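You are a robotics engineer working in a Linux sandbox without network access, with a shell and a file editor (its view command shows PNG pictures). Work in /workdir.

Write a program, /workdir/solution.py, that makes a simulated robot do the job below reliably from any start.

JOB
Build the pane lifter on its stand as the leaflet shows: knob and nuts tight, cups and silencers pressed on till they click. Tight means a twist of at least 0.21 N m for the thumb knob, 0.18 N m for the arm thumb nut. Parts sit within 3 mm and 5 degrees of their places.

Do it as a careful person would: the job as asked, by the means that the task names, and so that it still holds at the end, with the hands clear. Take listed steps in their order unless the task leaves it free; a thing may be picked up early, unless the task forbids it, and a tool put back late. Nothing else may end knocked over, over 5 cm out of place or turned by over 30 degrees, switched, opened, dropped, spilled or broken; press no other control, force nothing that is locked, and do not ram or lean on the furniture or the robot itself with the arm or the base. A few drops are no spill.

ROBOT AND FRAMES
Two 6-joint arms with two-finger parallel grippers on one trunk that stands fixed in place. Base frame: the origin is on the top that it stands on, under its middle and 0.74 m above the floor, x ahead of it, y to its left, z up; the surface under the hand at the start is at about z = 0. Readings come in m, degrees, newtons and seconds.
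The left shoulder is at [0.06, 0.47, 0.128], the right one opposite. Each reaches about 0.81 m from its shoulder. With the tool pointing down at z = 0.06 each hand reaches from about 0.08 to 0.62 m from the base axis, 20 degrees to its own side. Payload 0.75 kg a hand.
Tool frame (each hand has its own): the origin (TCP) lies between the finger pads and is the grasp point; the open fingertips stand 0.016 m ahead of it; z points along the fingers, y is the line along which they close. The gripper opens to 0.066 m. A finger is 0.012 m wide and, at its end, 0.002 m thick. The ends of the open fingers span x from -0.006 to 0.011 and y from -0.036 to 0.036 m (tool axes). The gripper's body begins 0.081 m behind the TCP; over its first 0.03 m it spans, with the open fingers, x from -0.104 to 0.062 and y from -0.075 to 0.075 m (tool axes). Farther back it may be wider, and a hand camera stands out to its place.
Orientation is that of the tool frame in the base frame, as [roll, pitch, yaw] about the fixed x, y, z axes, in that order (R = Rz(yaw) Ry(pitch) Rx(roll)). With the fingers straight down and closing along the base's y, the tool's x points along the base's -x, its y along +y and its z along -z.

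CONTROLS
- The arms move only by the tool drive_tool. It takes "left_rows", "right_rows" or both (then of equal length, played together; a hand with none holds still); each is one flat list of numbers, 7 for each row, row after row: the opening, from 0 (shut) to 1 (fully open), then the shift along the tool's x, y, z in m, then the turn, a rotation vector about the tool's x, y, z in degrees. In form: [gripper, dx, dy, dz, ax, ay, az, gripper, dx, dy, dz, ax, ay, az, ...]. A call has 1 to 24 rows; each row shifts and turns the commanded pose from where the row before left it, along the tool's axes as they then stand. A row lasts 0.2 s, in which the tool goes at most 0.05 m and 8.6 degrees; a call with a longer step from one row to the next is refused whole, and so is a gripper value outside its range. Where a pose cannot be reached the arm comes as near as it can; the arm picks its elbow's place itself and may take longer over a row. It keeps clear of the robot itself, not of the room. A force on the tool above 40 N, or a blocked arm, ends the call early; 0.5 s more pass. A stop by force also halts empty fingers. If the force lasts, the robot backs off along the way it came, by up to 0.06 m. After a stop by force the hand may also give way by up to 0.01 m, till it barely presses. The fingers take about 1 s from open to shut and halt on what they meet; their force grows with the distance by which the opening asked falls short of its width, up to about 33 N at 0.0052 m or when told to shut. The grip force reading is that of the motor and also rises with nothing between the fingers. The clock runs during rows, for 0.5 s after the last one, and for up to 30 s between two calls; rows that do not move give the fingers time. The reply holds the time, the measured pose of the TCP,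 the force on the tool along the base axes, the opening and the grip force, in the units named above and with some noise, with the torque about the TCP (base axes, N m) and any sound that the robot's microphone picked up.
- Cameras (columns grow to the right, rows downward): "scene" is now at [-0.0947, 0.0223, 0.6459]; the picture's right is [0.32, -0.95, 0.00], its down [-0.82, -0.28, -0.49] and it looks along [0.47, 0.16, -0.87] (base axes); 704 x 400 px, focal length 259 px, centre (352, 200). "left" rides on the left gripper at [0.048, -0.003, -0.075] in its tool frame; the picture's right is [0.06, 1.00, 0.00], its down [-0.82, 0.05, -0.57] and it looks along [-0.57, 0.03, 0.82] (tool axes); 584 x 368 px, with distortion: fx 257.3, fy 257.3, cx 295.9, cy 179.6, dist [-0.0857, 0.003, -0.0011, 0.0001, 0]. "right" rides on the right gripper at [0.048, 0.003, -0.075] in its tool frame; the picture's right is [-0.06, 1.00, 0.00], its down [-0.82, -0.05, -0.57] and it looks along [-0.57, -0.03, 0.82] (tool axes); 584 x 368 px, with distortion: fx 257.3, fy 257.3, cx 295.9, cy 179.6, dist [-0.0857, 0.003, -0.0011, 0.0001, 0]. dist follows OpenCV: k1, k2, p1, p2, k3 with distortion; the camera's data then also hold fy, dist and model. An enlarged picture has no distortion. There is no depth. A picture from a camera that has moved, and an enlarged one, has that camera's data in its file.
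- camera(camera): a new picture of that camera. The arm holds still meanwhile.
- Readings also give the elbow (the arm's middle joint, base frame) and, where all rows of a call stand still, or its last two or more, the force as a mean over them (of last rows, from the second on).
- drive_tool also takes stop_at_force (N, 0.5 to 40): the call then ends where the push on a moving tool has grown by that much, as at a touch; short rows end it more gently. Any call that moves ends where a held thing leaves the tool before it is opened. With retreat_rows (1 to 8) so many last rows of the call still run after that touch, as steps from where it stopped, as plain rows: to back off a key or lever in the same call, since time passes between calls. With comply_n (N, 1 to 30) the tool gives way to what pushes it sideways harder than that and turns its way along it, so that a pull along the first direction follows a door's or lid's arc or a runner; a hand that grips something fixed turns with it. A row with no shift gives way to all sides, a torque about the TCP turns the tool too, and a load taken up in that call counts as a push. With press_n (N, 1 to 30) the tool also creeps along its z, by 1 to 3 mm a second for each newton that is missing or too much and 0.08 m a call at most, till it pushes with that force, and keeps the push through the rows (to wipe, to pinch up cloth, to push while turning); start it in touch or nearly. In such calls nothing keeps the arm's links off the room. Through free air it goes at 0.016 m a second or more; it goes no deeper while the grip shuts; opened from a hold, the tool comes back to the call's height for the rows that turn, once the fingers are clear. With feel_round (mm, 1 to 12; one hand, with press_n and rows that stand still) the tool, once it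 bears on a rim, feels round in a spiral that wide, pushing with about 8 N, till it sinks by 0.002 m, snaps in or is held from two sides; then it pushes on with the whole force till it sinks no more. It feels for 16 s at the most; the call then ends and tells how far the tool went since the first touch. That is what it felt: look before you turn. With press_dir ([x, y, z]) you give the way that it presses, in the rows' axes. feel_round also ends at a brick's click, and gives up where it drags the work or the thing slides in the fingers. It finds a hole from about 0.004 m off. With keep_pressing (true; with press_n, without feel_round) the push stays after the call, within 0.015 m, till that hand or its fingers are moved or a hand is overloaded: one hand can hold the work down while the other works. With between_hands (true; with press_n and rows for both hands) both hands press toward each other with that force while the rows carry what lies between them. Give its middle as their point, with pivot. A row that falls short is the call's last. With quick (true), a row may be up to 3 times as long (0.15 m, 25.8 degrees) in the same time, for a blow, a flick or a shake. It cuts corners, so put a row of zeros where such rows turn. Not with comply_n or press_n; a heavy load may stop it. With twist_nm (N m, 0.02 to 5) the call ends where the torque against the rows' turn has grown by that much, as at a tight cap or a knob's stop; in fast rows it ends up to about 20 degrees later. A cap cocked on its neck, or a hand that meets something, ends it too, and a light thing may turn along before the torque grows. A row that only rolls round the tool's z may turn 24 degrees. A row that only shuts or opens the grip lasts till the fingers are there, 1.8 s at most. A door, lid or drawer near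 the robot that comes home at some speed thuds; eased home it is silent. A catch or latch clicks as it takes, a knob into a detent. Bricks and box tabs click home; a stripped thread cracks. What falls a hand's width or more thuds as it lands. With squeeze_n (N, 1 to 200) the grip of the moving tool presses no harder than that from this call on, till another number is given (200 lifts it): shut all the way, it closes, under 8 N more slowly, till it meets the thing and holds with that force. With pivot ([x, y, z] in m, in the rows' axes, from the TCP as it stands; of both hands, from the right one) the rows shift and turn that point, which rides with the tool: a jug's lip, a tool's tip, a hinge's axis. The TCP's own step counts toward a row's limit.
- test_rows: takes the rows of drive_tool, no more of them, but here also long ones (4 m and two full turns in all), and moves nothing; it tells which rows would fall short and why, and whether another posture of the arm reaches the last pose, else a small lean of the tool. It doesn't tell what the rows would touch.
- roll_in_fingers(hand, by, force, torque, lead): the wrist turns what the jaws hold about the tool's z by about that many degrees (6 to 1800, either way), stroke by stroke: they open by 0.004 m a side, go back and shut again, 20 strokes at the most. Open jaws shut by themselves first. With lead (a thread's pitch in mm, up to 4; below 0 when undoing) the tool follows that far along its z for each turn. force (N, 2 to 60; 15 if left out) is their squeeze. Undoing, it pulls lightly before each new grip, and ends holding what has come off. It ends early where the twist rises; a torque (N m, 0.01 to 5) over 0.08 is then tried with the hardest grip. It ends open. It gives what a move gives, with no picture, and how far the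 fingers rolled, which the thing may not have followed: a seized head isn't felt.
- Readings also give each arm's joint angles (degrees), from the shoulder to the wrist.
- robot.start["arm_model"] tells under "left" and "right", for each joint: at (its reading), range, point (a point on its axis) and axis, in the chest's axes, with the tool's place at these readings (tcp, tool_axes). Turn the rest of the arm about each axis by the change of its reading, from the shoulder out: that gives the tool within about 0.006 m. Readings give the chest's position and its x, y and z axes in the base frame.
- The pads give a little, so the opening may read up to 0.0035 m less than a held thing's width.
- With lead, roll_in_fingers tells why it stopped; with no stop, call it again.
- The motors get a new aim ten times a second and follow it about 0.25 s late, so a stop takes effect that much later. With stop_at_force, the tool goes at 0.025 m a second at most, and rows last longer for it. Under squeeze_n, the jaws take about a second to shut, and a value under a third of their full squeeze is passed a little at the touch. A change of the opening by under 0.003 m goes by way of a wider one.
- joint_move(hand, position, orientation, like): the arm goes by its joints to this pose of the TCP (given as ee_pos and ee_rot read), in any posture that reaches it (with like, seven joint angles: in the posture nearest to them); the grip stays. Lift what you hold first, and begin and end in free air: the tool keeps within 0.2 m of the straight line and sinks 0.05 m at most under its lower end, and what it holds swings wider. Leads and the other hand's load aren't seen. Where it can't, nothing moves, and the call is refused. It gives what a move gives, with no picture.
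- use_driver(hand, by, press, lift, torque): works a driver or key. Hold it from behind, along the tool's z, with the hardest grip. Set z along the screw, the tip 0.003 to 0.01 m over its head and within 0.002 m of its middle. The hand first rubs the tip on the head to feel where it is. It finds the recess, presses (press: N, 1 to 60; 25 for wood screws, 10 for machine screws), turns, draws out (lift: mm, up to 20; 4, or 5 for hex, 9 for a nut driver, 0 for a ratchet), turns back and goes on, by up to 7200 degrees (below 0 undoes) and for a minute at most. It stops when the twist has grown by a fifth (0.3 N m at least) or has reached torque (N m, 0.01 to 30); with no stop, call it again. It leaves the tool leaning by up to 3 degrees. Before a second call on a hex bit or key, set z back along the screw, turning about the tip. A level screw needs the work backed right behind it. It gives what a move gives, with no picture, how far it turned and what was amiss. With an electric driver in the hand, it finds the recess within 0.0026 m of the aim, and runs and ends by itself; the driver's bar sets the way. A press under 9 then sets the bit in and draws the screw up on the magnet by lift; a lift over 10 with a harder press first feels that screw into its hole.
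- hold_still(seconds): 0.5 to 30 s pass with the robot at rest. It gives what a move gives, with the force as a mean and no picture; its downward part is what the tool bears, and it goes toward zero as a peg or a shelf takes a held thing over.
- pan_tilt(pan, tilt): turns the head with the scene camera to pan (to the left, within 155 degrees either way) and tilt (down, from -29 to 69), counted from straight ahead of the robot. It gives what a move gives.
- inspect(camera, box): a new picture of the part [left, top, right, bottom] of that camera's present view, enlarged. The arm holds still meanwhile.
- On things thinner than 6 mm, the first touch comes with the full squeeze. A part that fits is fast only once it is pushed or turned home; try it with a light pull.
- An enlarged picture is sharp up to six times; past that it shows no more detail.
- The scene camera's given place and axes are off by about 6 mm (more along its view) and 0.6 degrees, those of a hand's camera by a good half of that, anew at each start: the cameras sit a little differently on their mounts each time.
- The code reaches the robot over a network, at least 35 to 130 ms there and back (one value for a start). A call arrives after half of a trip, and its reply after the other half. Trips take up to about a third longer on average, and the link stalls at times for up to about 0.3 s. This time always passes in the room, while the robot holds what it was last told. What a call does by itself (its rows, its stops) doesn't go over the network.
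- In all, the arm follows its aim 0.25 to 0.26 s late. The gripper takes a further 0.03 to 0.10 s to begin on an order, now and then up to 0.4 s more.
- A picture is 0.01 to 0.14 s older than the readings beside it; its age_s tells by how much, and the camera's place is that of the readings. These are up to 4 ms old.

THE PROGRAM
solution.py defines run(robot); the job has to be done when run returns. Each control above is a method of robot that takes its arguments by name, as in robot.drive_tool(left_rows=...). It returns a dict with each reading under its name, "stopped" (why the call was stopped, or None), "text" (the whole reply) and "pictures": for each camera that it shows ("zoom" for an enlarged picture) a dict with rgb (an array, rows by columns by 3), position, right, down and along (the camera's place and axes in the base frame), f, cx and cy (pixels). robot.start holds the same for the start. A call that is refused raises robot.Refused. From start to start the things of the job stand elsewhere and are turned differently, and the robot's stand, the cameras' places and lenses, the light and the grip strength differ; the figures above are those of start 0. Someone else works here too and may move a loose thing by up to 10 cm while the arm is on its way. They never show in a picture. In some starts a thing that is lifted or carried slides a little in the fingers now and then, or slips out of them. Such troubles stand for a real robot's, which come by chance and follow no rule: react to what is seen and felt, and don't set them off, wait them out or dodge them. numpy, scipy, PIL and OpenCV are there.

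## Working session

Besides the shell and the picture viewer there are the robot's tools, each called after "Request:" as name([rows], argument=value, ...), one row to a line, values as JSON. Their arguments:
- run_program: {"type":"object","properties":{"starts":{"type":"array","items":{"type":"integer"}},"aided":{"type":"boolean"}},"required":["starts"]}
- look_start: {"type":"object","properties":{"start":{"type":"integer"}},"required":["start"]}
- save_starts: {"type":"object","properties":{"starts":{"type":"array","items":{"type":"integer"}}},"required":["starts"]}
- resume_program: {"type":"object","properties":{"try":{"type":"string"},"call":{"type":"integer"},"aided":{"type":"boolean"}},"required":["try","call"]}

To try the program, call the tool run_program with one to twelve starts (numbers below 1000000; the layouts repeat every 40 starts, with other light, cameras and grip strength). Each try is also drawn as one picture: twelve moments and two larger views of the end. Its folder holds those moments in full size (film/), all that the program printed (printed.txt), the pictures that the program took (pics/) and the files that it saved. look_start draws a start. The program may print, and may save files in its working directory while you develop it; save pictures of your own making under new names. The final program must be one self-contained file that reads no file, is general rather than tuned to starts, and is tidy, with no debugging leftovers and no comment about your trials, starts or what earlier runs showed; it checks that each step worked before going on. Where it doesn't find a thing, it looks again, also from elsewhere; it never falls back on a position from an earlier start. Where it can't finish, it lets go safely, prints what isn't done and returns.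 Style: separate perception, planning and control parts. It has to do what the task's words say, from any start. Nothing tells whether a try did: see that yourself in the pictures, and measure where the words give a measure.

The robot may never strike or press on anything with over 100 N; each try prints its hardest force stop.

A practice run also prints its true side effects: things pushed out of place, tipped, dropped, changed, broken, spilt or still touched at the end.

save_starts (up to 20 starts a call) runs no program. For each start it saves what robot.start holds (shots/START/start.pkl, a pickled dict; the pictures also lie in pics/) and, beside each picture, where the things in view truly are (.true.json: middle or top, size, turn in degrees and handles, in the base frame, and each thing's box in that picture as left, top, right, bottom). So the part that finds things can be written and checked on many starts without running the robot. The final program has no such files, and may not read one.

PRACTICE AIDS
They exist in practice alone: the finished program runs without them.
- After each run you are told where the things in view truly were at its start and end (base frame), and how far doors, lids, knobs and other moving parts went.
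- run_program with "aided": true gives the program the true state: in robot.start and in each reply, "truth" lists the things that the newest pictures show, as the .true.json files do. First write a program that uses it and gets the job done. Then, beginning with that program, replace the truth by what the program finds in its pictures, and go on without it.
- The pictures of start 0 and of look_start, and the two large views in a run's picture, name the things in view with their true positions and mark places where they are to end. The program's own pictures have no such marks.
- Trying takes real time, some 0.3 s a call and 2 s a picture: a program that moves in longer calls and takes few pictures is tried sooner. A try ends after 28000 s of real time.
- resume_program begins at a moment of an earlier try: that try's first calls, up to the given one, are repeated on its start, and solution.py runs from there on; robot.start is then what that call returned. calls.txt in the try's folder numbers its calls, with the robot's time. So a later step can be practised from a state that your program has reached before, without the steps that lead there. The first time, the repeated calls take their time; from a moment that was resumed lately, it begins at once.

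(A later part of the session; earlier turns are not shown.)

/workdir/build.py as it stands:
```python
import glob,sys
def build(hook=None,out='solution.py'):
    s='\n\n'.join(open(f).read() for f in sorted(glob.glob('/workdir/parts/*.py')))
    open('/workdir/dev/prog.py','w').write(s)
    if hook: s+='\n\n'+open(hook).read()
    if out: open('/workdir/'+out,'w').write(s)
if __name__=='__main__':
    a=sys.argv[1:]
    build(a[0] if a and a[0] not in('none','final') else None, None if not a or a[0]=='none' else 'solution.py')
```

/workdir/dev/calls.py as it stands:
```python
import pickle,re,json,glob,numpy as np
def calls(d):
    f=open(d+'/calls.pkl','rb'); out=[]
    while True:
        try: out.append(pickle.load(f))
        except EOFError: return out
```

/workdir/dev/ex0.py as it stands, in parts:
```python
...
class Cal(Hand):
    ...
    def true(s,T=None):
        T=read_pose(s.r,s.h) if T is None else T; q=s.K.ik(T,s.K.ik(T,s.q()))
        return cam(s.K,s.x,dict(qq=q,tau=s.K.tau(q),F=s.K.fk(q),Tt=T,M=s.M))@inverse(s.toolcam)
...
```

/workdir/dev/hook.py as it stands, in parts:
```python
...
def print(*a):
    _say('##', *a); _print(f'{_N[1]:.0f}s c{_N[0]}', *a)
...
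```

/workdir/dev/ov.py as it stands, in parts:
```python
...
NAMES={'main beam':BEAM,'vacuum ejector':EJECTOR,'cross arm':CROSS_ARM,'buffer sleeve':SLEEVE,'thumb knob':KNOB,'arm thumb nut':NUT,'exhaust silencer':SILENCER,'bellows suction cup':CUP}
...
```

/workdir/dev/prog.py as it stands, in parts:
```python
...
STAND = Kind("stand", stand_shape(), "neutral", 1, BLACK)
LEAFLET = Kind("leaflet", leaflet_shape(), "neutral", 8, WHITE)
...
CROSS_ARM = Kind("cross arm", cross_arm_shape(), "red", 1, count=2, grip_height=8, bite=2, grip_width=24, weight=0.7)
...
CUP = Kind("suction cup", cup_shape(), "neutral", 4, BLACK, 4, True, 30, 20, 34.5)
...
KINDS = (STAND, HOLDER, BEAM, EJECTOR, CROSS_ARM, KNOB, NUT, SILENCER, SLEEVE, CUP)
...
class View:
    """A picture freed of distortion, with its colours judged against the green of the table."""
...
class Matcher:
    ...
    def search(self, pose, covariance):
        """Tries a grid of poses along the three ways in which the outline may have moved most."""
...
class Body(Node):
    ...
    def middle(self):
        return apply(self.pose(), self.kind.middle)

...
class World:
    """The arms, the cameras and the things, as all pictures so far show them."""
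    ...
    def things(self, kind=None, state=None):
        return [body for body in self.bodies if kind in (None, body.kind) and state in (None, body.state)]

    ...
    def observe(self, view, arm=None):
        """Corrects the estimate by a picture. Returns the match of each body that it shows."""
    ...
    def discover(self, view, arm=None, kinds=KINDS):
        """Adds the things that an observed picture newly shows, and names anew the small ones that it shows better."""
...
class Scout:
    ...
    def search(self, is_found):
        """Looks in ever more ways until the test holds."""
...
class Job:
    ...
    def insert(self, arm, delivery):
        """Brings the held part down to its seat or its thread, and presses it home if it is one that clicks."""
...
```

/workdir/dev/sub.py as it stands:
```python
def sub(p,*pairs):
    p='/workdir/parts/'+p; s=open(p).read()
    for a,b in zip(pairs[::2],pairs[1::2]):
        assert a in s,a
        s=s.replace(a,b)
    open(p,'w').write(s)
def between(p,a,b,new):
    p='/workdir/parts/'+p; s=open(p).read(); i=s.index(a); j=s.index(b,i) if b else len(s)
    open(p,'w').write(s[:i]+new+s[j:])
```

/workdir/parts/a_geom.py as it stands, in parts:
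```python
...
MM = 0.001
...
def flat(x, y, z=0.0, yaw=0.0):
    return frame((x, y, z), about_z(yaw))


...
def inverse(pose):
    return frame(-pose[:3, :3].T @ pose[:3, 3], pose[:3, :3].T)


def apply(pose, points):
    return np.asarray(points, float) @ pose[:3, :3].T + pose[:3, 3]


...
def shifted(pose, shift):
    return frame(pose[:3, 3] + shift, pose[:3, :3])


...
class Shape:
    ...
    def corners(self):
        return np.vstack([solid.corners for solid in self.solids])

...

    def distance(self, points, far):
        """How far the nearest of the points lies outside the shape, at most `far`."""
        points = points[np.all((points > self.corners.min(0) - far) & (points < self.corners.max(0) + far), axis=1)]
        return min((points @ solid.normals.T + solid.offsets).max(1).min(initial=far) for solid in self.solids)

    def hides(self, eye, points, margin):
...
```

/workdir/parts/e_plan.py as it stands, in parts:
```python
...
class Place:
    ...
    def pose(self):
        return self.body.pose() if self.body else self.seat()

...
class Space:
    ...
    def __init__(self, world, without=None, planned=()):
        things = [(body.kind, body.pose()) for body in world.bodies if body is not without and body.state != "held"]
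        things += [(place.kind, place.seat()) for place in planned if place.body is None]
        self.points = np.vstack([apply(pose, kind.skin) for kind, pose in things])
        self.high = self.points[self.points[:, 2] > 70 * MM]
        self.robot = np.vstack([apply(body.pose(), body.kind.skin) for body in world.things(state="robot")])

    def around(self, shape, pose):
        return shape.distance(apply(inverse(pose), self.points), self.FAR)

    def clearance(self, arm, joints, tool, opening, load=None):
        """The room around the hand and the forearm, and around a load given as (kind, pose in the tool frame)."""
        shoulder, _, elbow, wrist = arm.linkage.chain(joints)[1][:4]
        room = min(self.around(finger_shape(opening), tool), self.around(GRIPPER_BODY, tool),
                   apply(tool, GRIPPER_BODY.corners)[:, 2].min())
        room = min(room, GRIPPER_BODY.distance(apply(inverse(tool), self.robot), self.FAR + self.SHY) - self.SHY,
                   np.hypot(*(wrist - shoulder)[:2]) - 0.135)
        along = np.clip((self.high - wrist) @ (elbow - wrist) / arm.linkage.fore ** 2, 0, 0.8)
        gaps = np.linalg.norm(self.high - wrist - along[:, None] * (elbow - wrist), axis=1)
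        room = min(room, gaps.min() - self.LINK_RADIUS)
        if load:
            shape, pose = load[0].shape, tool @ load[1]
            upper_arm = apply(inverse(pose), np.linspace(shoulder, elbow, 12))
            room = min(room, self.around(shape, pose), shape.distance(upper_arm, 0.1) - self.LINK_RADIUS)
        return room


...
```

```bash
cd /workdir/dev; cat > e2.py <<'E'
from sub import *
sub('e_plan.py','''        self.high = self.points[self.points[:, 2] > 70 * MM]
''','''        self.high = self.points[self.points[:, 2] > 70 * MM]
        self.apart = self.points         # without what the part that is to be lifted already leans on
        if without:
            self.apart = self.points[without.kind.shape.gaps(apply(inverse(without.pose()), self.points)) > 7 * MM]
''','''            room = min(room, self.around(shape, pose), shape.distance(upper_arm, 0.1) - self.LINK_RADIUS)
''','''            room = min(room, shape.distance(apply(inverse(pose), self.apart), self.FAR),
                       shape.distance(upper_arm, 0.1) - self.LINK_RADIUS)
''')
sub('a_geom.py','''    def distance(self, points, far):
        """How far the nearest of the points lies outside the shape, at most `far`."""
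        points = points[np.all((points > self.corners.min(0) - far) & (points < self.corners.max(0) + far), axis=1)]
        return min((points @ solid.normals.T + solid.offsets).max(1).min(initial=far) for solid in self.solids)
''','''    def gaps(self, points):
        """How far each of the points lies outside the shape."""
        return np.min([(points @ solid.normals.T + solid.offsets).max(1) for solid in self.solids], axis=0)

    def distance(self, points, far):
        """How far the nearest of the points lies outside the shape, at most `far`."""
        points = points[np.all((points > self.corners.min(0) - far) & (points < self.corners.max(0) + far), axis=1)]
        return self.gaps(points).min(initial=far) if len(points) else far
''')
E
python3 e2.py; cd ..; python3 build.py none; cd dev; cat > mkw2.py <<'E'
"""worlds for planner tests from the start pictures and the truth"""
from ov import *
for s in sys.argv[1].split(','):
    S=pickle.load(open(f'/workdir/shots/{s}/start.pkl','rb')); W=World(S); v=View(S['pictures']['scene']); W.observe(v)
    for kinds in ([LEAFLET],[STAND],KINDS): W.discover(v,kinds=kinds)
    T=json.load(open(f'/workdir/shots/{s}/pics/000_scene.true.json'))['things']; out=[]; d=[]
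    for t in T:
        k=NAMES.get(t['name'])
        if k is None: continue
        r='lying' if t['tilt']>45 else 'upright'
        out.append((k.name,flat(*t['centre'][:2],0,np.radians(t['yaw']+90*(k is CROSS_ARM)))@k.rests[r],'loose',r,1.5))
        e=[np.r_[t['centre'][:2]-b.middle()[:2],0] for b in W.things(k)]
        if e and min(map(np.linalg.norm,e))<.03: d.append(min(e,key=np.linalg.norm))
    d=np.median(d,axis=0)
    for b in W.bodies:
        if b.state=='fixed' or b.kind is CUP and sum(o[0]==CUP.name for o in out)<4 and min(np.linalg.norm(o[1][:2,3]-b.middle()[:2]-d[:2]) for o in out)>.025:
            out.append((b.kind.name,shifted(b.pose(),d),b.state,b.rest,1.5))
    print(s,len(out),[(o[0],(o[1][:2,3]*1000).round()) for o in out if o[2]=='fixed'])
    if any(o[0]=='stand' for o in out): pickle.dump(out,open(f'/workdir/dev/w{s}.pkl','wb'))
E
OMP_NUM_THREADS=1 python3 mkw2.py 13,14,16,17,19; (OMP_NUM_THREADS=1 python3 plan1.py 1,9,7,13,14 > a.txt 2>&1 &  OMP_NUM_THREADS=1 python3 plan1.py 16,17,19,3,10 > b.txt 2>&1; wait); cat a.txt b.txt
```

```text
13 20 [('leaflet', array([578.,  41.])), ('stand', array([358.,  31.])), ('holder', array([ 429., -361.]))]
14 20 [('leaflet', array([550.,  54.])), ('stand', array([360., 131.])), ('holder', array([ 432., -265.]))]
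16 20 [('leaflet', array([576.,  52.])), ('stand', array([359., 128.])), ('holder', array([ 428., -263.]))]
17 19 [('leaflet', array([525.,  44.])), ('stand', array([308.,  79.])), ('holder', array([ 372., -311.]))]
19 20 [('leaflet', array([604., -23.])), ('stand', array([360.,  31.])), ('holder', array([ 431., -367.]))]
1 [263.7  30. ]
ASIDE sil:r0>[ 14 -20]up(1.1) bea:l0(0.3) eje:l0(0.1) kno:r0(0.1) arm:l0(0.3) arm:l15(0.8) nut:l0(0.0) nut:r0(0.0) sil:r15(0.4) sil:r0(0.1) sle:l0(0.0) sle:r30(0.4) sle:r0(0.0) sle:r0(0.0) cup:l0(0.0) cup:l0(0.0) cup:r0(0.0) cup:r15(0.1) 
  t 43.683717250823975
9 [365.5 128.8]
ASIDE arm:l0>[14 20]up(1.1) bea:l0(0.3) eje:l0(0.1) kno:l0(0.0) arm:l0(0.3) arm:l0(0.3) nut:r0>[12 -4]up(1.2) nut:l0(0.0) nut:r0>[12 -4]up(1.2) nut:l0(0.0) sil:r0>[12 -4]up(1.3) sil:l0(0.1) sil:r30(0.5) sle:l0(0.0) sle:l0(0.0) sle:l30(0.4) sle:r15(0.1) cup:l0(0.0) cup:l15(0.1) cup:r30(0.4) cup:r30(0.3) 
  t 42.73021221160889
7 [362.8  30.8]
ASIDE cup:r0>[ 14 -20]up(1.1) bea:l0(0.3) eje:l0(0.1) kno:l0(0.0) arm:l0(0.3) arm:r30(0.6) nut:l0(0.0) nut:r0(0.0) sil:l15(0.3) sil:r15(0.3) sle:r0>[12 -4]up(1.1) sle:l0(0.0) sle:r30(0.4) sle:r15(0.2) sle:r0(0.0) cup:l30(0.3) cup:r30(0.5) cup:r15(0.1) cup:r0(0.0) 
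  t 36.78777313232422
13 [358.   30.7]
ASIDE arm:l0>[26 22]up(1.1) ASIDE cup:l0>[44 24]up(1.1) bea:l0(0.3) eje:l0(0.1) kno:r15>[12 -4]up(1.2) kno:l0(0.0) arm:l0(0.3) arm:l0>[12 -6]up(1.5) arm:r0(0.3) nut:l0(0.0) nut:r0(0.0) sil:r30(0.7) sil:r0(0.3) sle:l0(0.0) sle:r30(0.4) sle:r0(0.2) sle:r0(0.0) cup:l0(0.0) cup:l0(0.0) cup:r15(0.1) cup:r0(0.0) 
  t 36.18809223175049
14 [359.7 131. ]
bea:l0(0.2) eje:l0(0.0) kno:l15>[32 36]up(1.2) kno:l0(0.0) arm:l0(0.3) arm:l0(0.3) nut:r0>[12  6]up(1.2) nut:l0(0.0) nut:r0>[12  6]up(1.2) nut:l0(0.0) sil:l0(0.1) sil:r30(0.5) sle:l0(0.0) sle:l0(0.0) sle:r30(0.5) sle:r15(0.1) cup:l0(0.0) cup:l0(0.0) cup:r30(0.4) cup:r15(0.1) 
  t 33.71964454650879
16 [359.3 128.4]
ASIDE nut:r0>[ 22 -24]up(1.1) bea:l0(0.3) eje:l0(0.1) kno:r15>[12 -4]up(1.2) kno:l0(0.0) arm:l0(0.3) arm:l0(0.3) nut:l0(0.0) nut:r0>[12 -4]up(1.2) nut:l0(0.0) sil:r15>[12 -4]up(1.3) sil:l0(0.1) sil:r30(0.5) sle:l15(0.1) sle:l15(0.1) sle:l15(0.2) sle:r15(0.1) cup:l0(0.0) cup:l15(0.1) cup:r30(0.4) cup:r15(0.1) 
  t 48.39610433578491
17 [308.3  79.3]
ASIDE arm:l0>[34 40]up(1.1) ASIDE sil:r0>[ 26 -26]up(1.1) ASIDE cup:r0>[14 -8]up(1.1) bea:l0(0.2) eje:l15(0.1) kno:l0(0.0) arm:l0(0.3) arm:l0(0.4) nut:r0>[14  2]up(1.2) nut:l0(0.0) nut:r0(0.0) sil:l15(0.3) sil:r15(0.3) sle:l0(0.0) sle:l15(0.3) sle:r15(0.2) sle:r0(0.0) cup:l0(0.0) cup:l0(0.0) cup:r15(0.1) FAIL near right cup

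  t 43.63648009300232
19 [359.7  30.5]
bea:l0(0.3) eje:l0(0.1) kno:r0>[14 -4]up(1.2) kno:l0(0.0) arm:l0(0.3) arm:l15>[12  4]up(1.5) arm:r0(0.3) nut:r0>[12 -4]up(1.2) nut:l0(0.0) nut:r15>[ 22 -24]up(1.2) nut:r0(0.0) sil:r30(0.7) sil:r0(0.3) sle:l0(0.0) sle:r30(0.4) sle:r0(0.2) sle:r0(0.0) cup:r0>[14 -4]up(1.1) cup:l0(0.0) cup:r30(0.5) cup:r15(0.1) cup:r15(0.1) 
  t 37.83356690406799
3 [416.2  81.5]
ASIDE sle:r0>[ 14 -20]up(1.1) ASIDE nut:r15>[ 30 -32]up(1.2) ASIDE cup:l0>[40 40]up(1.1) bea:l0(0.3) eje:l0(0.1) kno:r0>[12 -4]up(1.2) kno:l0(0.0) arm:l0(0.3) arm:l30(0.7) nut:r0>[12 -4]up(1.2) nut:l0(0.0) nut:l15>[12 -6]up(3.1) nut:r0(1.8) sil:l0(0.1) sil:r30(0.5) sle:l30(0.4) sle:r0>[12 -4]up(1.1) sle:l0(0.0) sle:r30(0.5) sle:r15(0.1) cup:l0(0.0) cup:l0(0.0) cup:r30(0.4) cup:r15(0.1) 
  t 42.15511465072632
10 [368.4  30.4]
ASIDE arm:l15>[22 24]up(1.2) ASIDE sle:r0>[ 14 -20]up(1.1) bea:l15(0.3) eje:l0(0.1) kno:r0>[12  6]up(1.2) kno:l0(0.1) arm:l0(0.3) arm:l0>[24 -4]up(1.5) arm:r0(0.3) nut:r0>[12  6]up(1.2) nut:l0(0.0) nut:r0(0.0) sil:r30(0.7) sil:r15(0.3) sle:l0(0.0) sle:l0(0.0) sle:r15(0.2) sle:r0(0.0) cup:l0(0.0) cup:r30(0.5) cup:r15(0.1) cup:r0(0.0) 
  t 36.96346378326416
```

```bash
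cd /workdir/runs; for s in 2 4 5 6 7; do echo == $s; grep -h '##' 036_start$s/log.txt | cut -c1-110 | head -12; done; echo; grep -h 'is_fast\|PULLED' 036_start{2,4,5,6}/log.txt | cut -d' ' -f3- | awk '{print $1,$2,$3}' | tr '\n' ';'; echo; grep -h 'tighten' 036_start{2,4,5,6,7}/log.txt | cut -c1-260
```

```text
== 2
927s c623 ## Setback: the silencer is not as it was seen
945s c636 ## Setback: the way to the silencer is not clear
1073s c734 ## Setback: the right silencer does not click
1107s c758 ## Setback: the right silencer does not click
1581s c1115 ## The pane lifter is built.
== 4
1149s c794 ## Setback: the near right sleeve does not seem to sit right
1337s c933 ## The pane lifter is built.
== 5
1599s c1092 ## The pane lifter is built.
== 6
1395s c1003 ## The pane lifter is built.
== 7
596s c409 ## Setback: the right cross arm keeps catching
1077s c703 ## Setback: the silencer cannot be made out in the fingers
1248s c836 ## Setback: the way to the sleeve is not clear
1296s c874 ## Setback: there is no way to take a sleeve
1304s c877 ## Setback: there is no way to take a sleeve
1310s c880 ## Setback: there is no way to take a sleeve
1318s c883 ## Setback: there is no way to take a sleeve
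1324s c886 ## Setback: there is no way to take a sleeve
1331s c889 ## Setback: there is no way to take a sleeve
1338s c892 ## Setback: there is no way to take a sleeve
1345s c895 ## Setback: there is no way to take a sleeve
1351s c898 ## Setback: there is no way to take a sleeve

is_fast False 0.3/0.0;PULLED OUT? ;is_fast False 0.0/-0.1;PULLED OUT? ;is_fast False 0.0/-0.4;PULLED OUT? ;is_fast False 0.4/-0.1;PULLED OUT? ;is_fast False 0.3/0.2;PULLED OUT? ;is_fast False 0.6/2.3;PULLED OUT? ;is_fast False 0.3/2.0;PULLED OUT? ;is_fast False 0.1/0.2;PULLED OUT? ;is_fast False 0.5/-1.1;PULLED OUT? ;is_fast True 0.2/-3.0;is_fast False 0.3/-0.0;PULLED OUT? ;is_fast False 0.1/-0.7;PULLED OUT? ;is_fast False 0.1/-0.9;PULLED OUT? ;is_fast False 0.4/1.7;PULLED OUT? ;is_fast False 0.2/-0.3;PULLED OUT? ;is_fast False 0.2/-0.8;PULLED OUT? ;is_fast False 0.5/0.4;PULLED OUT? ;is_fast False 0.1/1.1;PULLED OUT? ;is_fast False 0.2/0.4;PULLED OUT? ;is_fast False 0.3/-0.0;PULLED OUT? ;is_fast False 0.3/1.4;PULLED OUT? ;is_fast False 0.6/0.0;PULLED OUT? ;is_fast False 0.5/3.4;PULLED OUT? ;is_fast False 0.2/1.0;PULLED OUT? ;
426s c288  tighten True 126:0.18 129:0.21 132:0.21 134:0.29 137:0.29 140:0.36
706s c486  tighten True 110:0.28 113:0.32
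864s c582  tighten True 130:0.26 133:0.33
317s c205  tighten True 127:0.24 129:0.28 132:0.33 135:0.35
680s c452  tighten True 127:0.24 130:0.26 132:0.29 135:0.28 138:0.32
871s c574  tighten True 77:0.24 80:0.21 83:0.29 86:0.25 88:0.34
392s c261  tighten True 114:0.20 117:0.20 120:0.24 123:0.29 126:0.30 128:0.35
727s c497  tighten True 125:0.12 127:0.20 131:0.17 134:0.17 137:0.11 140:0.08 144:0.03 146:0.18 148:0.22 151:0.23 154:0.29 157:0.29 159:0.35
948s c635  tighten True 136:0.18 139:0.19 142:0.25 145:0.28 148:0.28 150:0.33
393s c277  tighten True 153:0.33 157:0.27 159:0.37
703s c502  tighten True 151:0.32 154:0.28
830s c576  tighten True 149:0.26 152:0.31 154:0.35
349s c240  tighten True 128:0.27 131:0.32 135:0.14 138:0.18 141:0.24 144:0.21 146:0.32 149:0.34
850s c565  tighten True 112:0.31 115:0.29
989s c647  tighten True 90:0.25 92:0.35
```

```bash
cd /workdir/runs; grep -h ' rub ' 036_start{2,4,5,6,7}/log.txt | wc -l; for s in 2 4 5 6 7; do echo == $s; awk '/MOUNT/{n=$4" "$5" "$6; r=0; l=0} / rub /{r++} / lower /{l++} /DONE/{if(r) printf "%s rubs %d lowers %d; ", n, r, l}' 036_start$s/log.txt; echo; done; grep -n 'does not click' 036_start2/log.txt
```

```text
125
== 2
thumb knob left rubs 1 lowers 2; left cross arm rubs 2 lowers 3; right cross arm rubs 2 lowers 3; left thumb nut rubs 2 lowers 2; far right cup rubs 1 lowers 2; 
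== 4
main beam left rubs 1 lowers 3; thumb knob right rubs 1 lowers 2; left cross arm rubs 4 lowers 4; right cross arm rubs 2 lowers 3; right thumb nut rubs 7 lowers 6; left silencer right rubs 1 lowers 2; near left cup rubs 3 lowers 2; 
== 5
left cross arm rubs 5 lowers 5; right cross arm rubs 1 lowers 3; left thumb nut rubs 8 lowers 5; right thumb nut rubs 10 lowers 6; left silencer left rubs 6 lowers 4; near left sleeve rubs 1 lowers 2; far left cup rubs 1 lowers 2; near left cup rubs 1 lowers 2; far right cup rubs 1 lowers 2; near right cup rubs 2 lowers 2; 
== 6
main beam left rubs 2 lowers 3; ejector left [354.3 rubs 2 lowers 3; left cross arm rubs 2 lowers 3; left thumb nut rubs 12 lowers 7; right thumb nut rubs 2 lowers 2; left silencer left rubs 2 lowers 2; near left cup rubs 2 lowers 2; far right cup rubs 1 lowers 2; 
== 7
right cross arm rubs 12 lowers 7; left thumb nut rubs 2 lowers 2; right thumb nut rubs 2 lowers 2; left silencer left rubs 1 lowers 2; 
323:1073s c734 ## Setback: the right silencer does not click
335:1107s c758 ## Setback: the right silencer does not click
```

```bash
cd /workdir/runs; grep -h -B1 -A2 'is_fast' 036_start5/log.txt | cut -c1-130 | head -24; echo; sed -n '/MOUNT left thumb nut/,/regrip/p' 036_start6/log.txt | cut -c1-190
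```

```text
1054s c705 HEARD pop
1054s c705  is_fast False 0.1/-0.9 F [0.4, -1.0, -7.2]
1054s c705  PULLED OUT?
1054s c706 HEARD snap
--
1104s c738 HEARD pop
1104s c738  is_fast False 0.4/1.7 F [3.7, 11.5, -1.8]
1104s c738  PULLED OUT?
1104s c739 HEARD snap
--
1383s c945 HEARD pop
1383s c945  is_fast False 0.2/-0.3 F [1.5, -0.8, -5.4]
1383s c945  PULLED OUT?
1384s c946 HEARD snap
--
1478s c1010 HEARD pop
1478s c1010  is_fast False 0.2/-0.8 F [1.1, -1.1, -7.4]
1478s c1010  PULLED OUT?
1479s c1011 HEARD snap
--
1532s c1049 HEARD pop
1532s c1049  is_fast False 0.5/0.4 F [1.3, 1.6, -6.3]
1532s c1049  PULLED OUT?
1533s c1050 HEARD snap

510s c378 MOUNT left thumb nut left [357.6 230.8  73.1]
515s c380  look l nut*0.86 arm^0.79 bea^0.75 sil0.88 sta0.81 held [ 1.8  0.  11.7] -0.5 rx-0.2 w24.1
517s c382  reach 0.2/0.6
517s c383  look l nut*0.91 arm^0.71 bea^0.62 sta0.71 held [ 1.8  0.  11.6] -0.4 rx-0.3 w24.1
519s c385  reach 0.4/-0.3 0.3/-0.1
521s c388  lower 13.9 -> 3.5: 0.2/1.1 0.2/3.0 0.6/2.8 aside 0.9 h 12.7 ang 0.4 v [0.7 0. ] F [2.9, -2.7, 12.0]
527s c389  rub 1.8 d [ 0.2 -0.2  0.3] F [-1.0, 0.4, 10.4]
532s c390  rub 3.0 d [-0.  -0.1  0.1] F [1.6, -1.6, 11.8]
535s c394  reach 0.6/-1.9 0.8/1.4 0.8/0.8
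535s c395  look l nut*0.87 arm^0.76 bea^0.68 sta0.74 held [ 1.5  0.  11.1] -1.5 rx-0.3 w23.6
539s c399  reach 1.3/-0.3 0.6/-0.2 0.6/-0.2 0.6/-0.1
541s c402  lower 13.9 -> 3.5: 0.2/1.0 0.1/2.8 0.3/2.8 aside 0.3 h 12.7 ang 0.2 v [ 0.2 -0.3] F [1.7, -0.5, 13.9]
547s c403  rub 1.8 d [ 0.6 -0.2  0.2] F [-1.3, 1.7, 11.0]
552s c404  rub 3.0 d [ 0.3 -0.   0.2] F [1.8, -2.2, 12.0]
554s c406  reach 0.3/0.3
554s c407  look l nut*0.84 arm^0.77 bea^0.70 sta0.71 held [ 1.4  0.  10.7] -2.8 rx-0.3 w23.6
556s c409  reach 1.5/-0.5 0.3/-0.3
558s c412  lower 13.9 -> 3.5: 0.1/0.9 0.1/2.9 0.3/2.9 aside 1.2 h 12.8 ang 0.3 v [ 0.7 -1. ] F [-1.0, 1.0, 14.0]
563s c413  rub 1.8 d [ 0.7 -0.1  0.2] F [0.6, 0.3, 15.0]
569s c414  rub 3.0 d [0.6 0.1 0.1] F [2.9, -3.8, 12.4]
570s c416  reach 0.7/-0.5
570s c417  look l nut*0.84 arm^0.72 bea^0.72 sta0.70 held [ 1.3  0.  10.5] -0.4 rx-0.2 w23.6
574s c421  reach 0.8/0.8 1.0/0.6 1.0/0.6 0.2/-0.9
576s c424  lower 13.9 -> 3.5: 0.3/0.9 0.4/2.8 0.7/3.1 aside 0.0 h 13.0 ang 0.3 v [-0.1 -0.1] F [-1.1, 1.6, 9.7]
581s c425  rub 1.8 d [ 0.4 -0.3  0. ] F [-1.4, 0.6, 10.9]
587s c426  rub 3.0 d [ 0.2 -0.1  0.3] F [4.2, -3.5, 13.3]
588s c428  reach 0.8/-0.2
588s c429  look l nut*0.77 arm^0.74 bea^0.64 sta0.71 held [ 1.4  0.  10.5] -2.6 rx-0.2 w23.6
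592s c433  reach 0.5/-0.6 0.5/-0.6 1.0/-0.4 1.0/-0.3
594s c436  lower 13.9 -> 3.5: 0.8/0.8 0.8/2.7 0.9/2.6 aside 0.9 h 12.5 ang 0.2 v [ 0.8 -0.1] F [1.4, -0.9, 14.3]
600s c437  rub 1.8 d [ 0.7 -0.2 -0.1] F [2.3, -2.2, 13.0]
605s c438  rub 3.0 d [0.1 0.3 0.1] F [2.4, -1.1, 14.9]
607s c440  reach 0.6/-0.5
607s c441  look l nut*0.84 arm^0.73 bea^0.74 sta0.72 held [ 1.2  0.  10.4] -0.4 rx-0.1 w23.7
610s c445  reach 0.6/0.1 0.5/-0.3 0.5/0.4 0.4/0.6
612s c448  lower 13.9 -> 3.5: 0.2/1.2 0.3/3.1 0.6/3.0 aside 1.2 h 12.9 ang 0.4 v [0.1 1.1] F [2.3, -2.9, 15.0]
618s c449  rub 1.8 d [ 0.7 -0.1  0.3] F [2.1, -2.5, 13.0]
623s c450  rub 3.0 d [0.1 1.4 5.5] F [2.9, -3.1, 2.4]
625s c452  lower 7.1 -> 3.5: 0.1/2.0 0.1/3.7 aside 2.6 h 7.1 ang 0.2 v [0.9 2.4] F [-2.1, 0.5, 10.9]
625s c452  entered thumb nut aside 2.6 h 7.1 ang 0.2 v [0.9 2.4] st 0.704
625s c453  look l nut*0.91 arm^0.74 bea^0.68 sta0.76 held [ 1.5  0.  10.5] -0.8 rx-0.0 w23.7
634s c458  reach 0.7/0.3
636s c460  regrip w24.6 [-0.3 -2.2 13.9]
```

```bash
cd /workdir/dev; cat mont.py crop.py; ls ../runs/036_start6/ov | sed -n 60,75p | tr '\n' ' '; python3 mont.py 2 1.5 /tmp/m.png ../runs/036_start6/ov/{0380,0383,0441,0453}.jpg
```

```text
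import sys
from PIL import Image, ImageDraw
def mont(ims,cols,out,scale=1.0,labels=None):
    ims=[Image.open(i) if isinstance(i,str) else Image.fromarray(i) for i in ims]
    w=int(max(i.width for i in ims)*scale);h=int(max(i.height for i in ims)*scale)
    W=Image.new('RGB',(w*cols,h*((len(ims)+cols-1)//cols)))
    for k,i in enumerate(ims):
        i=i.convert('RGB').resize((int(i.width*scale),int(i.height*scale)),Image.LANCZOS)
        if labels: ImageDraw.Draw(i).text((3,3),str(labels[k]),fill=(255,255,0))
        W.paste(i,((k%cols)*w,(k//cols)*h))
    W.save(out)
if __name__=='__main__':
    fs=sys.argv[4:]
    mont(fs,int(sys.argv[1]),sys.argv[3],float(sys.argv[2]),[f.split('/')[-1] for f in fs])
import sys; sys.path.insert(0,'/workdir/dev')
from PIL import Image
import numpy as np
from mont import mont
# crop.py cols scale x0 y0 x1 y1 files
c=int(sys.argv[1]); s=float(sys.argv[2]); b=tuple(map(int,sys.argv[3:7])); fs=sys.argv[7:]
mont([np.array(Image.open(f).convert('RGB').crop(b)) for f in fs],c,'/tmp/m.png',s,['/'.join(f.split('/')[-3::2]) for f in fs])
0340.jpg 0354.jpg 0361.jpg 0365.jpg 0367.jpg 0371.jpg 0380.jpg 0383.jpg 0395.jpg 0407.jpg 0417.jpg 0429.jpg 0441.jpg 0453.jpg 0506.jpg 0508.jpg 
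```

View /tmp/m.png

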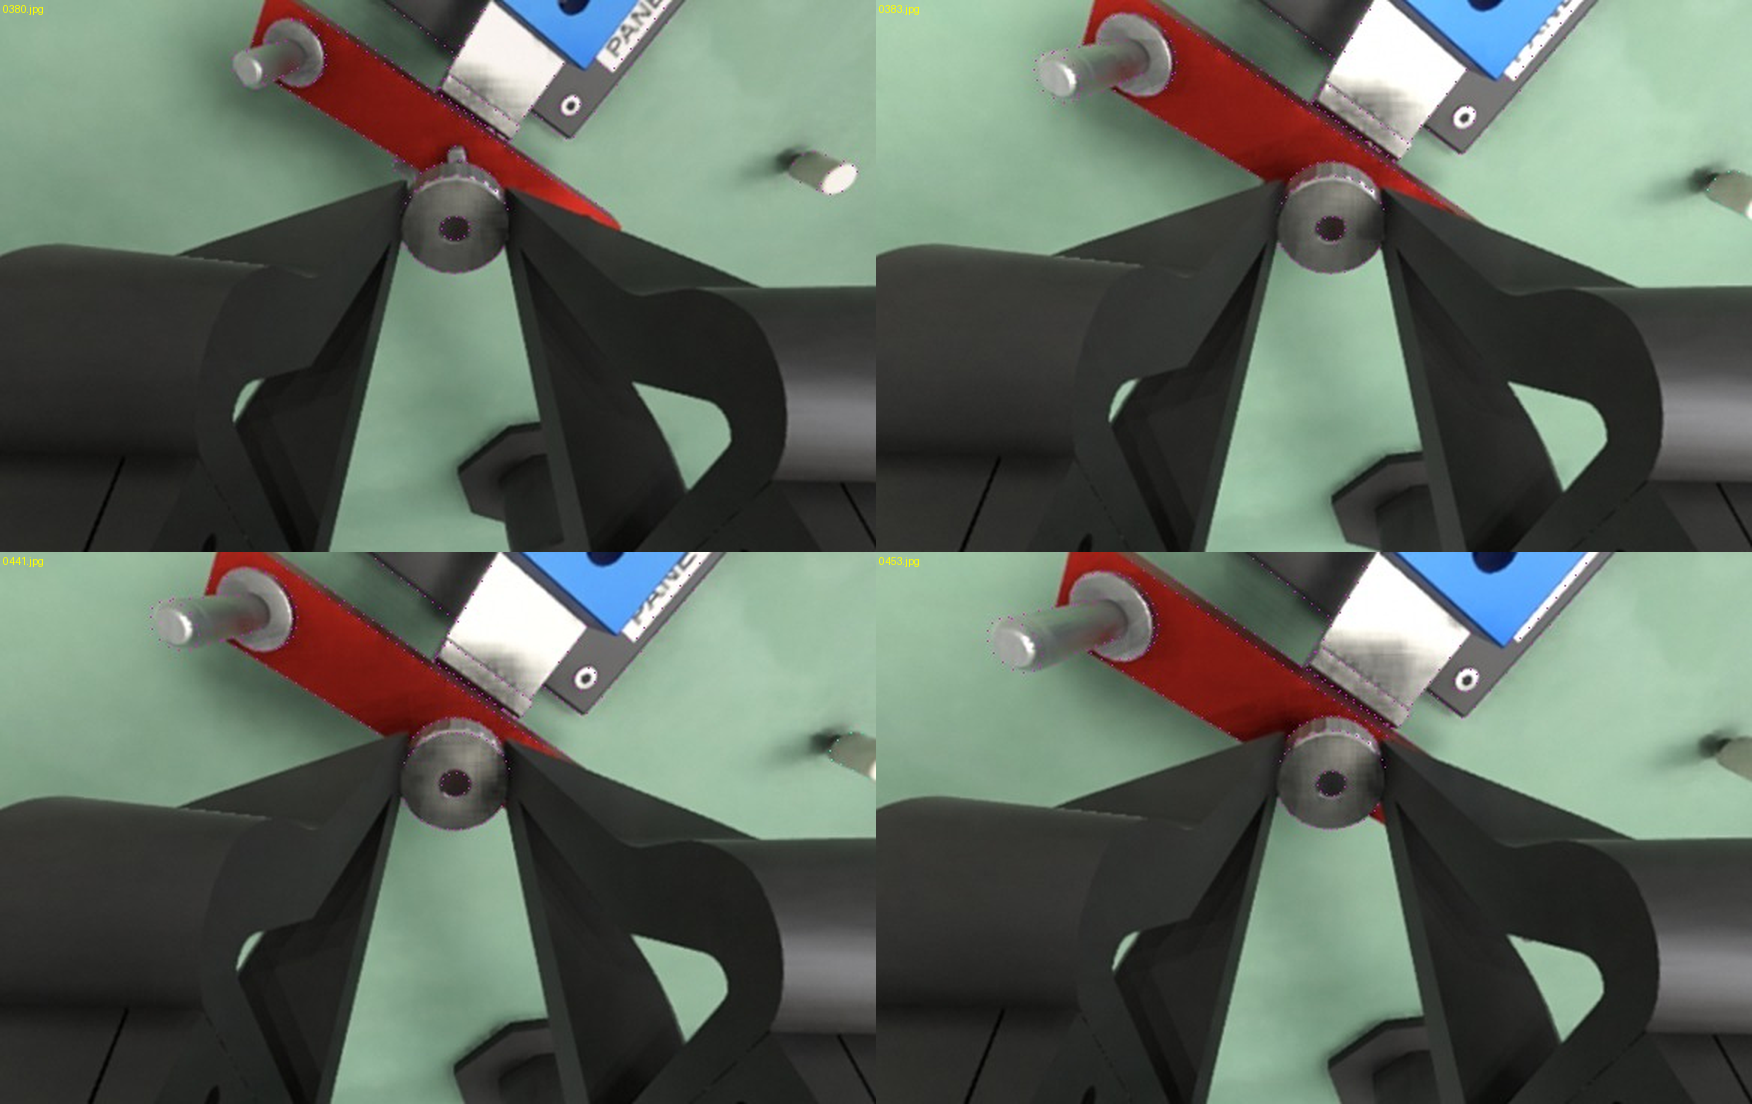

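```bash
cd /workdir/runs; python3 - <<'E'
import re,collections
D=collections.defaultdict(list)
for s in (2,4,5,6,7):
    rub=0
    for l in open(f'036_start{s}/log.txt'):
        m=re.search(r'MOUNT (.*) (left|right) \[',l)
        if m: name=m[1]; side=m[2][0]; rub=0
        if ' rub ' in l: rub+=1
        m=re.search(r'entered (.*) aside (\S+) h (\S+) ang (\S+) v \[ *(\S+) +(\S+) *\] st (\S+)',l)
        if m: D[m[1]].append(f"{s}{side}:({float(m[5]):.1f},{float(m[6]):.1f})"+(f"r{rub}" if rub else '')); rub=0
for k,v in D.items(): print(k,' '.join(v),'\n')
E
sed -n '/MOUNT right thumb nut/,/regrip/p' 036_start5/log.txt | grep 'look\|lower\|rub\|regrip' | cut -c1-150
```

```text
main beam 2l:(1.0,0.6) 2l:(1.4,0.4) 4l:(-0.1,0.8)r1 4l:(-0.1,1.1) 5l:(0.7,0.6) 5l:(1.0,0.5) 6l:(-0.2,0.6)r2 6l:(0.3,0.9) 7l:(0.3,0.5) 7l:(0.5,0.6) 

ejector 2l:(0.7,0.6) 2l:(1.0,0.6) 4l:(-0.2,0.7) 4l:(-0.3,0.8) 5l:(0.2,0.3) 5l:(0.4,0.3) 6l:(-0.1,1.2)r2 6l:(0.3,1.1) 7l:(0.2,-0.4) 7l:(0.2,-0.1) 

thumb knob 2l:(1.9,0.6)r1 4r:(1.6,-1.4)r1 5l:(0.3,1.3) 6l:(0.4,1.8) 7l:(-1.5,0.9) 

cross arm 2l:(-2.0,0.3)r2 2l:(-2.7,0.2) 2l:(-1.2,1.4)r2 2l:(-1.9,0.9) 4l:(-2.2,0.0)r4 4l:(-2.5,0.0) 4r:(-1.2,-0.2)r2 4r:(-1.8,-0.1) 5l:(-2.1,0.8)r5 5l:(-2.9,0.2) 5l:(-0.9,1.4)r1 5l:(-1.3,0.8) 6l:(-1.8,0.3)r2 6l:(-2.3,-0.1) 6l:(-0.6,0.8) 6l:(-0.9,0.4) 7l:(-0.2,-0.0) 7l:(-0.1,-0.4) 7r:(0.6,-0.7) 7r:(0.3,0.0) 7r:(-0.1,1.1)r12 

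thumb nut 2l:(2.4,0.8)r2 2l:(1.1,0.1) 4l:(1.4,0.7) 4r:(1.9,-2.5)r7 5l:(1.7,2.0)r8 5l:(0.2,1.8)r10 6l:(0.9,2.4)r12 6l:(0.1,1.5)r2 7l:(-0.5,1.4)r2 7r:(1.5,-0.8)r2 

silencer 2l:(1.5,0.1) 2l:(-0.0,0.9) 2l:(0.1,0.9) 2l:(-0.5,1.6) 4r:(0.3,-1.7)r1 4r:(2.3,-0.3) 5l:(0.4,1.4)r6 5r:(2.4,0.7) 6l:(1.0,1.6)r2 6l:(-1.5,1.2) 7l:(-0.0,1.8)r1 7r:(1.4,0.2) 

sleeve 2l:(0.0,0.2) 2l:(0.7,0.7) 2r:(0.9,-0.2) 2r:(0.2,-1.4) 4l:(-0.1,-0.2) 4r:(0.7,-1.9) 4r:(0.6,0.5) 4r:(0.8,-1.1) 5l:(-0.0,0.1) 5l:(-1.5,1.3)r1 5r:(1.4,0.9) 5r:(1.5,-0.0) 6l:(-0.6,-0.3) 6l:(-1.0,1.5) 6l:(-0.1,0.1) 6r:(0.8,-1.1) 7l:(-0.0,0.2) 7r:(1.3,-1.1) 7r:(1.5,0.8) 

suction cup 2l:(-0.3,0.5) 2l:(1.9,0.9) 2r:(1.3,-0.9)r1 2r:(0.2,-1.9) 4r:(2.0,-0.8) 4r:(-0.8,1.8)r2 4r:(0.6,0.3) 4r:(1.4,-1.8) 5l:(0.8,0.4)r1 5l:(-0.3,1.3)r1 5r:(0.2,1.3)r1 5r:(0.1,0.9)r2 6l:(-0.0,0.2) 6l:(-0.6,1.0)r2 6r:(1.1,0.0)r1 6r:(0.9,-1.5) 

756s c515  look l nut*0.75 bea^0.51 arm^0.77 sta0.94 eje^0.73 arm^0.67 kno^0.81 held [ 2.  -0.  10.5] 4.8 rx-0.1 w23.7
759s c518  look l nut*0.72 arm^0.66 sta0.89 eje^0.60 arm^0.72 kno^0.50 nut^0.76 held [ 2.4 -0.  10.2] 2.1 rx-0.0 w23.7
762s c522  lower 13.9 -> 3.5: 0.3/2.3 0.3/4.1 0.4/4.1 aside 0.4 h 14.0 ang 0.4 v [ 0.2 -0.5] F [-3.0, 5.0, 9.7]
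768s c523  rub 1.8 d [ 0.3 -0.2  0.1] F [-2.5, 5.5, 8.3]
773s c524  rub 3.0 d [ 0.7 -0.1  0.6] F [1.4, -4.0, 11.3]
775s c527  look l nut*0.76 arm^0.77 sta0.90 eje^0.68 arm^0.72 kno^0.71 nut^0.82 held [ 2.3 -0.  10. ] -0.6 rx0.1 w23.7
779s c532  lower 13.9 -> 3.5: 0.3/1.7 0.6/3.5 0.7/3.5 aside 0.8 h 13.4 ang 0.4 v [ 0.6 -0.7] F [3.4, -5.7, 14.8]
785s c533  rub 1.8 d [ 0.2 -0.1  0.1] F [-1.2, 4.3, 8.2]
790s c534  rub 3.0 d [-0.1  0.5  0.1] F [0.2, -0.1, 10.2]
792s c537  look l nut*0.81 arm^0.81 sta0.88 eje^0.73 arm^0.69 kno^0.77 nut^0.84 held [ 2.   0.  10.5] -1.9 rx0.2 w23.7
798s c545  lower 13.9 -> 3.5: 0.3/0.6 0.3/2.5 0.5/4.4 0.6/4.3 aside 1.5 h 12.3 ang 0.6 v [ 0.6 -1.5] F [-3.7, 7.3, 9.6]
804s c546  rub 1.8 d [ 0.5 -0.2 -0.2] F [-1.6, 5.2, 10.7]
809s c547  rub 3.0 d [ 0.5 -0.1  0.1] F [3.8, -5.0, 12.8]
811s c550  look l nut*0.85 arm^0.78 sta0.88 eje^0.64 arm^0.70 kno^0.75 nut^0.76 held [ 1.9  0.  10.6] -3.0 rx0.2 w23.7
815s c555  lower 13.9 -> 3.5: 0.3/0.6 0.2/2.6 0.3/2.6 aside 0.6 h 12.5 ang 0.4 v [-0.6  0.1] F [0.3, 1.4, 9.4]
821s c556  rub 1.8 d [ 0.5 -0.1  0.3] F [2.2, -2.9, 14.3]
826s c557  rub 3.0 d [-0.   0.1  0. ] F [2.2, -2.6, 13.9]
828s c560  look l nut*0.82 bea^0.51 arm^0.81 sta0.90 eje^0.63 arm^0.68 kno^0.76 held [ 1.8  0.  10.6] -3.8 rx0.3 w23.7
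834s c568  lower 13.9 -> 3.5: 0.4/1.1 0.4/2.2 0.8/4.1 0.9/4.1 aside 1.6 h 12.0 ang 0.5 v [ 1.6 -0.3] F [-1.6, 3.5, 11.8]
840s c569  rub 1.8 d [ 0.1 -0.1  0.1] F [0.7, 1.6, 11.4]
845s c570  rub 3.0 d [-0.   0.2  0.3] F [0.8, -1.1, 11.7]
847s c573  look l nut*0.79 bea^0.53 arm^0.81 sta0.84 eje^0.69 arm^0.69 kno^0.75 held [ 1.7  0.  10.6] -4.5 rx0.3 w23.7
855s c583  lower 13.9 -> 3.5: 0.1/-0.5 0.3/0.0 0.6/-1.3 0.6/0.7 0.5/2.6 0.5/2.6 aside 1.9 h 6.4 ang 0.2 v [0.2 1.8] F [-2.3, 4.9, 8.5]
855s c584  look l nut*0.84 bea^0.52 arm^0.81 sta0.87 eje^0.81 arm^0.68 kno^0.75 held [ 1.5  0.  11.3] -4.6 rx0.4 w23.8
870s c592  regrip w24.6 [ 1.3 -2.1 12.5]
```

```bash
cd /workdir; head -c 700 shots/6/pics/000_scene.true.json; echo; ls runs/036_start6 runs/036_start6/pics | head -30; cd runs; python3 - <<'E'
import re,collections,sys,numpy as np
sys.path.insert(0,'/workdir/dev')
from calls import calls
from scipy.spatial.transform import Rotation as R
D=collections.defaultdict(list)
for s in (2,4,5,6,7):
    rub=0; C={c[0]:c[3] for c in calls(f'036_start{s}')}
    for l in open(f'036_start{s}/log.txt'):
        m=re.search(r'MOUNT (.*) (left|right) \[',l)
        if m: name=m[1]; side=m[2]; first=True
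        m=re.search(r'c(\d+)  entered (.*) aside (\S+) h (\S+) ang (\S+) v \[ *(\S+) +(\S+) *\] st (\S+)',l)
        if m and first:
            first=False; r=C[int(m[1])]; A=R.from_euler('xyz',r[side+'_ee_rot'],degrees=True).as_matrix(); v=A@[float(m[6]),float(m[7]),0]
            o=np.array(r[side+'_ee_pos'])-(0.06,.47 if side=='left' else -.47,0); o[2]=0; o/=np.linalg.norm(o); t=np.cross([0,0,1],o)
            D[m[2]].append(f"{s}{side[0]}:({v@o:.1f},{v@t:.1f})@{np.degrees(np.arctan2(A[:,0]@t,A[:,0]@o)):.0f}")
for k,v in D.items(): print(k,' '.join(v),'\n')
E
```

```text
{"time_s": 0.0, "things": [{"name": "main beam", "centre": [0.178, 0.337, 0.018], "size": [0.236, 0.032, 0.036], "yaw": 13.0, "tilt": 0, "foot_top_z": [0.0, 0.036], "box": [222, 192, 247, 279]}, {"name": "vacuum ejector", "centre": [0.507, 0.456, 0.011], "size": [0.106, 0.032, 0.022], "yaw": 162.0, "tilt": 0, "foot_top_z": [0.0, 0.022], "box": [218, 120, 249, 150]}, {"name": "cross arm", "centre": [0.485, 0.299, 0.025], "size": [0.024, 0.146, 0.05], "yaw": 154.0, "tilt": 0, "foot_top_z": [0.0, 0.05], "box": [260, 127, 301, 158]}, {"name": "buffer sleeve", "centre": [0.471, 0.146, 0.012], "size": [0.018, 0.017, 0.024], "yaw": 90.0, "tilt": 0, "foot_top_z": [0.0, 0.024], "box": [324, 146, 331,
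runs/036_start6:
calls.pkl
calls.txt
film
film.png
log.txt
ov
pics
printed.txt
solution.py

runs/036_start6/pics:
000_left.json
000_left.png
000_right.json
000_right.png
000_scene.json
000_scene.png
007_scene.json
007_scene.png
008_zoom.json
008_zoom.png
009_zoom.json
009_zoom.png
010_zoom.json
010_zoom.png
011_zoom.json
011_zoom.png
012_zoom.json
012_zoom.png
main beam 2l:(0.3,-1.1)@-42 4l:(0.4,0.7)@161 5l:(0.4,-0.8)@-25 6l:(-0.6,-0.3)@-49 7l:(0.1,0.6)@143 

ejector 2l:(0.1,-0.9)@-41 4l:(0.4,0.6)@160 5l:(0.1,-0.4)@-24 6l:(-1.0,-0.7)@-47 7l:(-0.4,-0.2)@143 

thumb knob 2l:(1.4,-1.4)@-26 4r:(2.0,0.8)@-19 5l:(0.1,-1.3)@-9 6l:(-0.6,-1.7)@-32 7l:(-1.7,-0.3)@-22 

cross arm 2l:(1.3,1.5)@-140 2l:(-0.5,1.8)@-125 4l:(0.9,2.0)@-113 4r:(0.5,-1.1)@121 5l:(0.5,2.2)@-123 5l:(-1.0,1.3)@-109 6l:(1.3,1.2)@-147 6l:(-0.2,1.0)@-129 7l:(0.1,0.1)@-133 7r:(0.9,0.0)@-50 7r:(-0.2,0.2)@129 

thumb nut 2l:(2.0,-1.6)@-21 2l:(1.0,-0.5)@-19 4l:(1.0,-1.2)@-23 4r:(2.9,1.3)@-29 5l:(1.0,-2.4)@-18 5l:(-0.4,-1.8)@-19 6l:(-0.3,-2.5)@-27 6l:(-0.5,-1.4)@-23 7l:(-1.1,-1.0)@-28 7r:(1.7,0.2)@-21 

silencer 2l:(0.9,-1.1)@-45 2l:(0.9,0.1)@100 2l:(0.9,0.2)@99 2l:(1.4,1.0)@142 4r:(0.4,-1.7)@-156 4r:(1.9,1.3)@27 5l:(-0.7,-1.2)@-43 5r:(2.1,-1.2)@-13 6l:(-0.6,-1.8)@-51 6l:(1.6,-1.0)@108 7l:(-1.2,-1.4)@-40 7r:(1.3,0.6)@35 

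sleeve 2l:(-0.1,0.2)@-146 2l:(1.0,0.0)@46 2r:(0.5,0.7)@39 2r:(1.2,0.8)@-47 4l:(0.2,-0.0)@-120 4r:(1.8,0.9)@-44 4r:(0.0,0.8)@128 4r:(1.3,0.1)@-53 5l:(-0.1,0.1)@-131 5l:(0.7,-1.9)@69 5r:(1.6,-0.2)@25 5r:(1.0,-1.1)@-47 6l:(0.7,0.0)@-151 6l:(0.2,-1.7)@38 6l:(-0.1,0.1)@-76 6r:(1.3,0.1)@-49 7l:(-0.1,0.1)@-137 7r:(1.4,0.7)@-19 7r:(1.4,0.9)@61 

suction cup 2l:(-0.0,0.6)@-146 2l:(2.0,0.8)@47 2r:(0.7,1.3)@24 2r:(1.5,1.1)@-47 4r:(0.7,1.7)@43 4r:(-1.5,-1.2)@-28 4r:(-0.1,0.7)@128 4r:(2.2,-0.6)@-68 5l:(-0.8,-0.3)@-131 5l:(1.1,-0.8)@68 5r:(0.4,-1.2)@10 5r:(-0.4,-0.8)@-31 6l:(-0.1,0.2)@-148 6l:(0.2,-1.1)@39 6r:(0.8,0.6)@38 6r:(1.7,0.4)@-48 
```

```bash
cd /workdir/dev; python3 crop.py 2 4.5 230 50 410 160 ../runs/036_start6/ov/{0380,0453}.jpg ../runs/036_start5/ov/{0515,0584}.jpg
```

```text
(no output)
```

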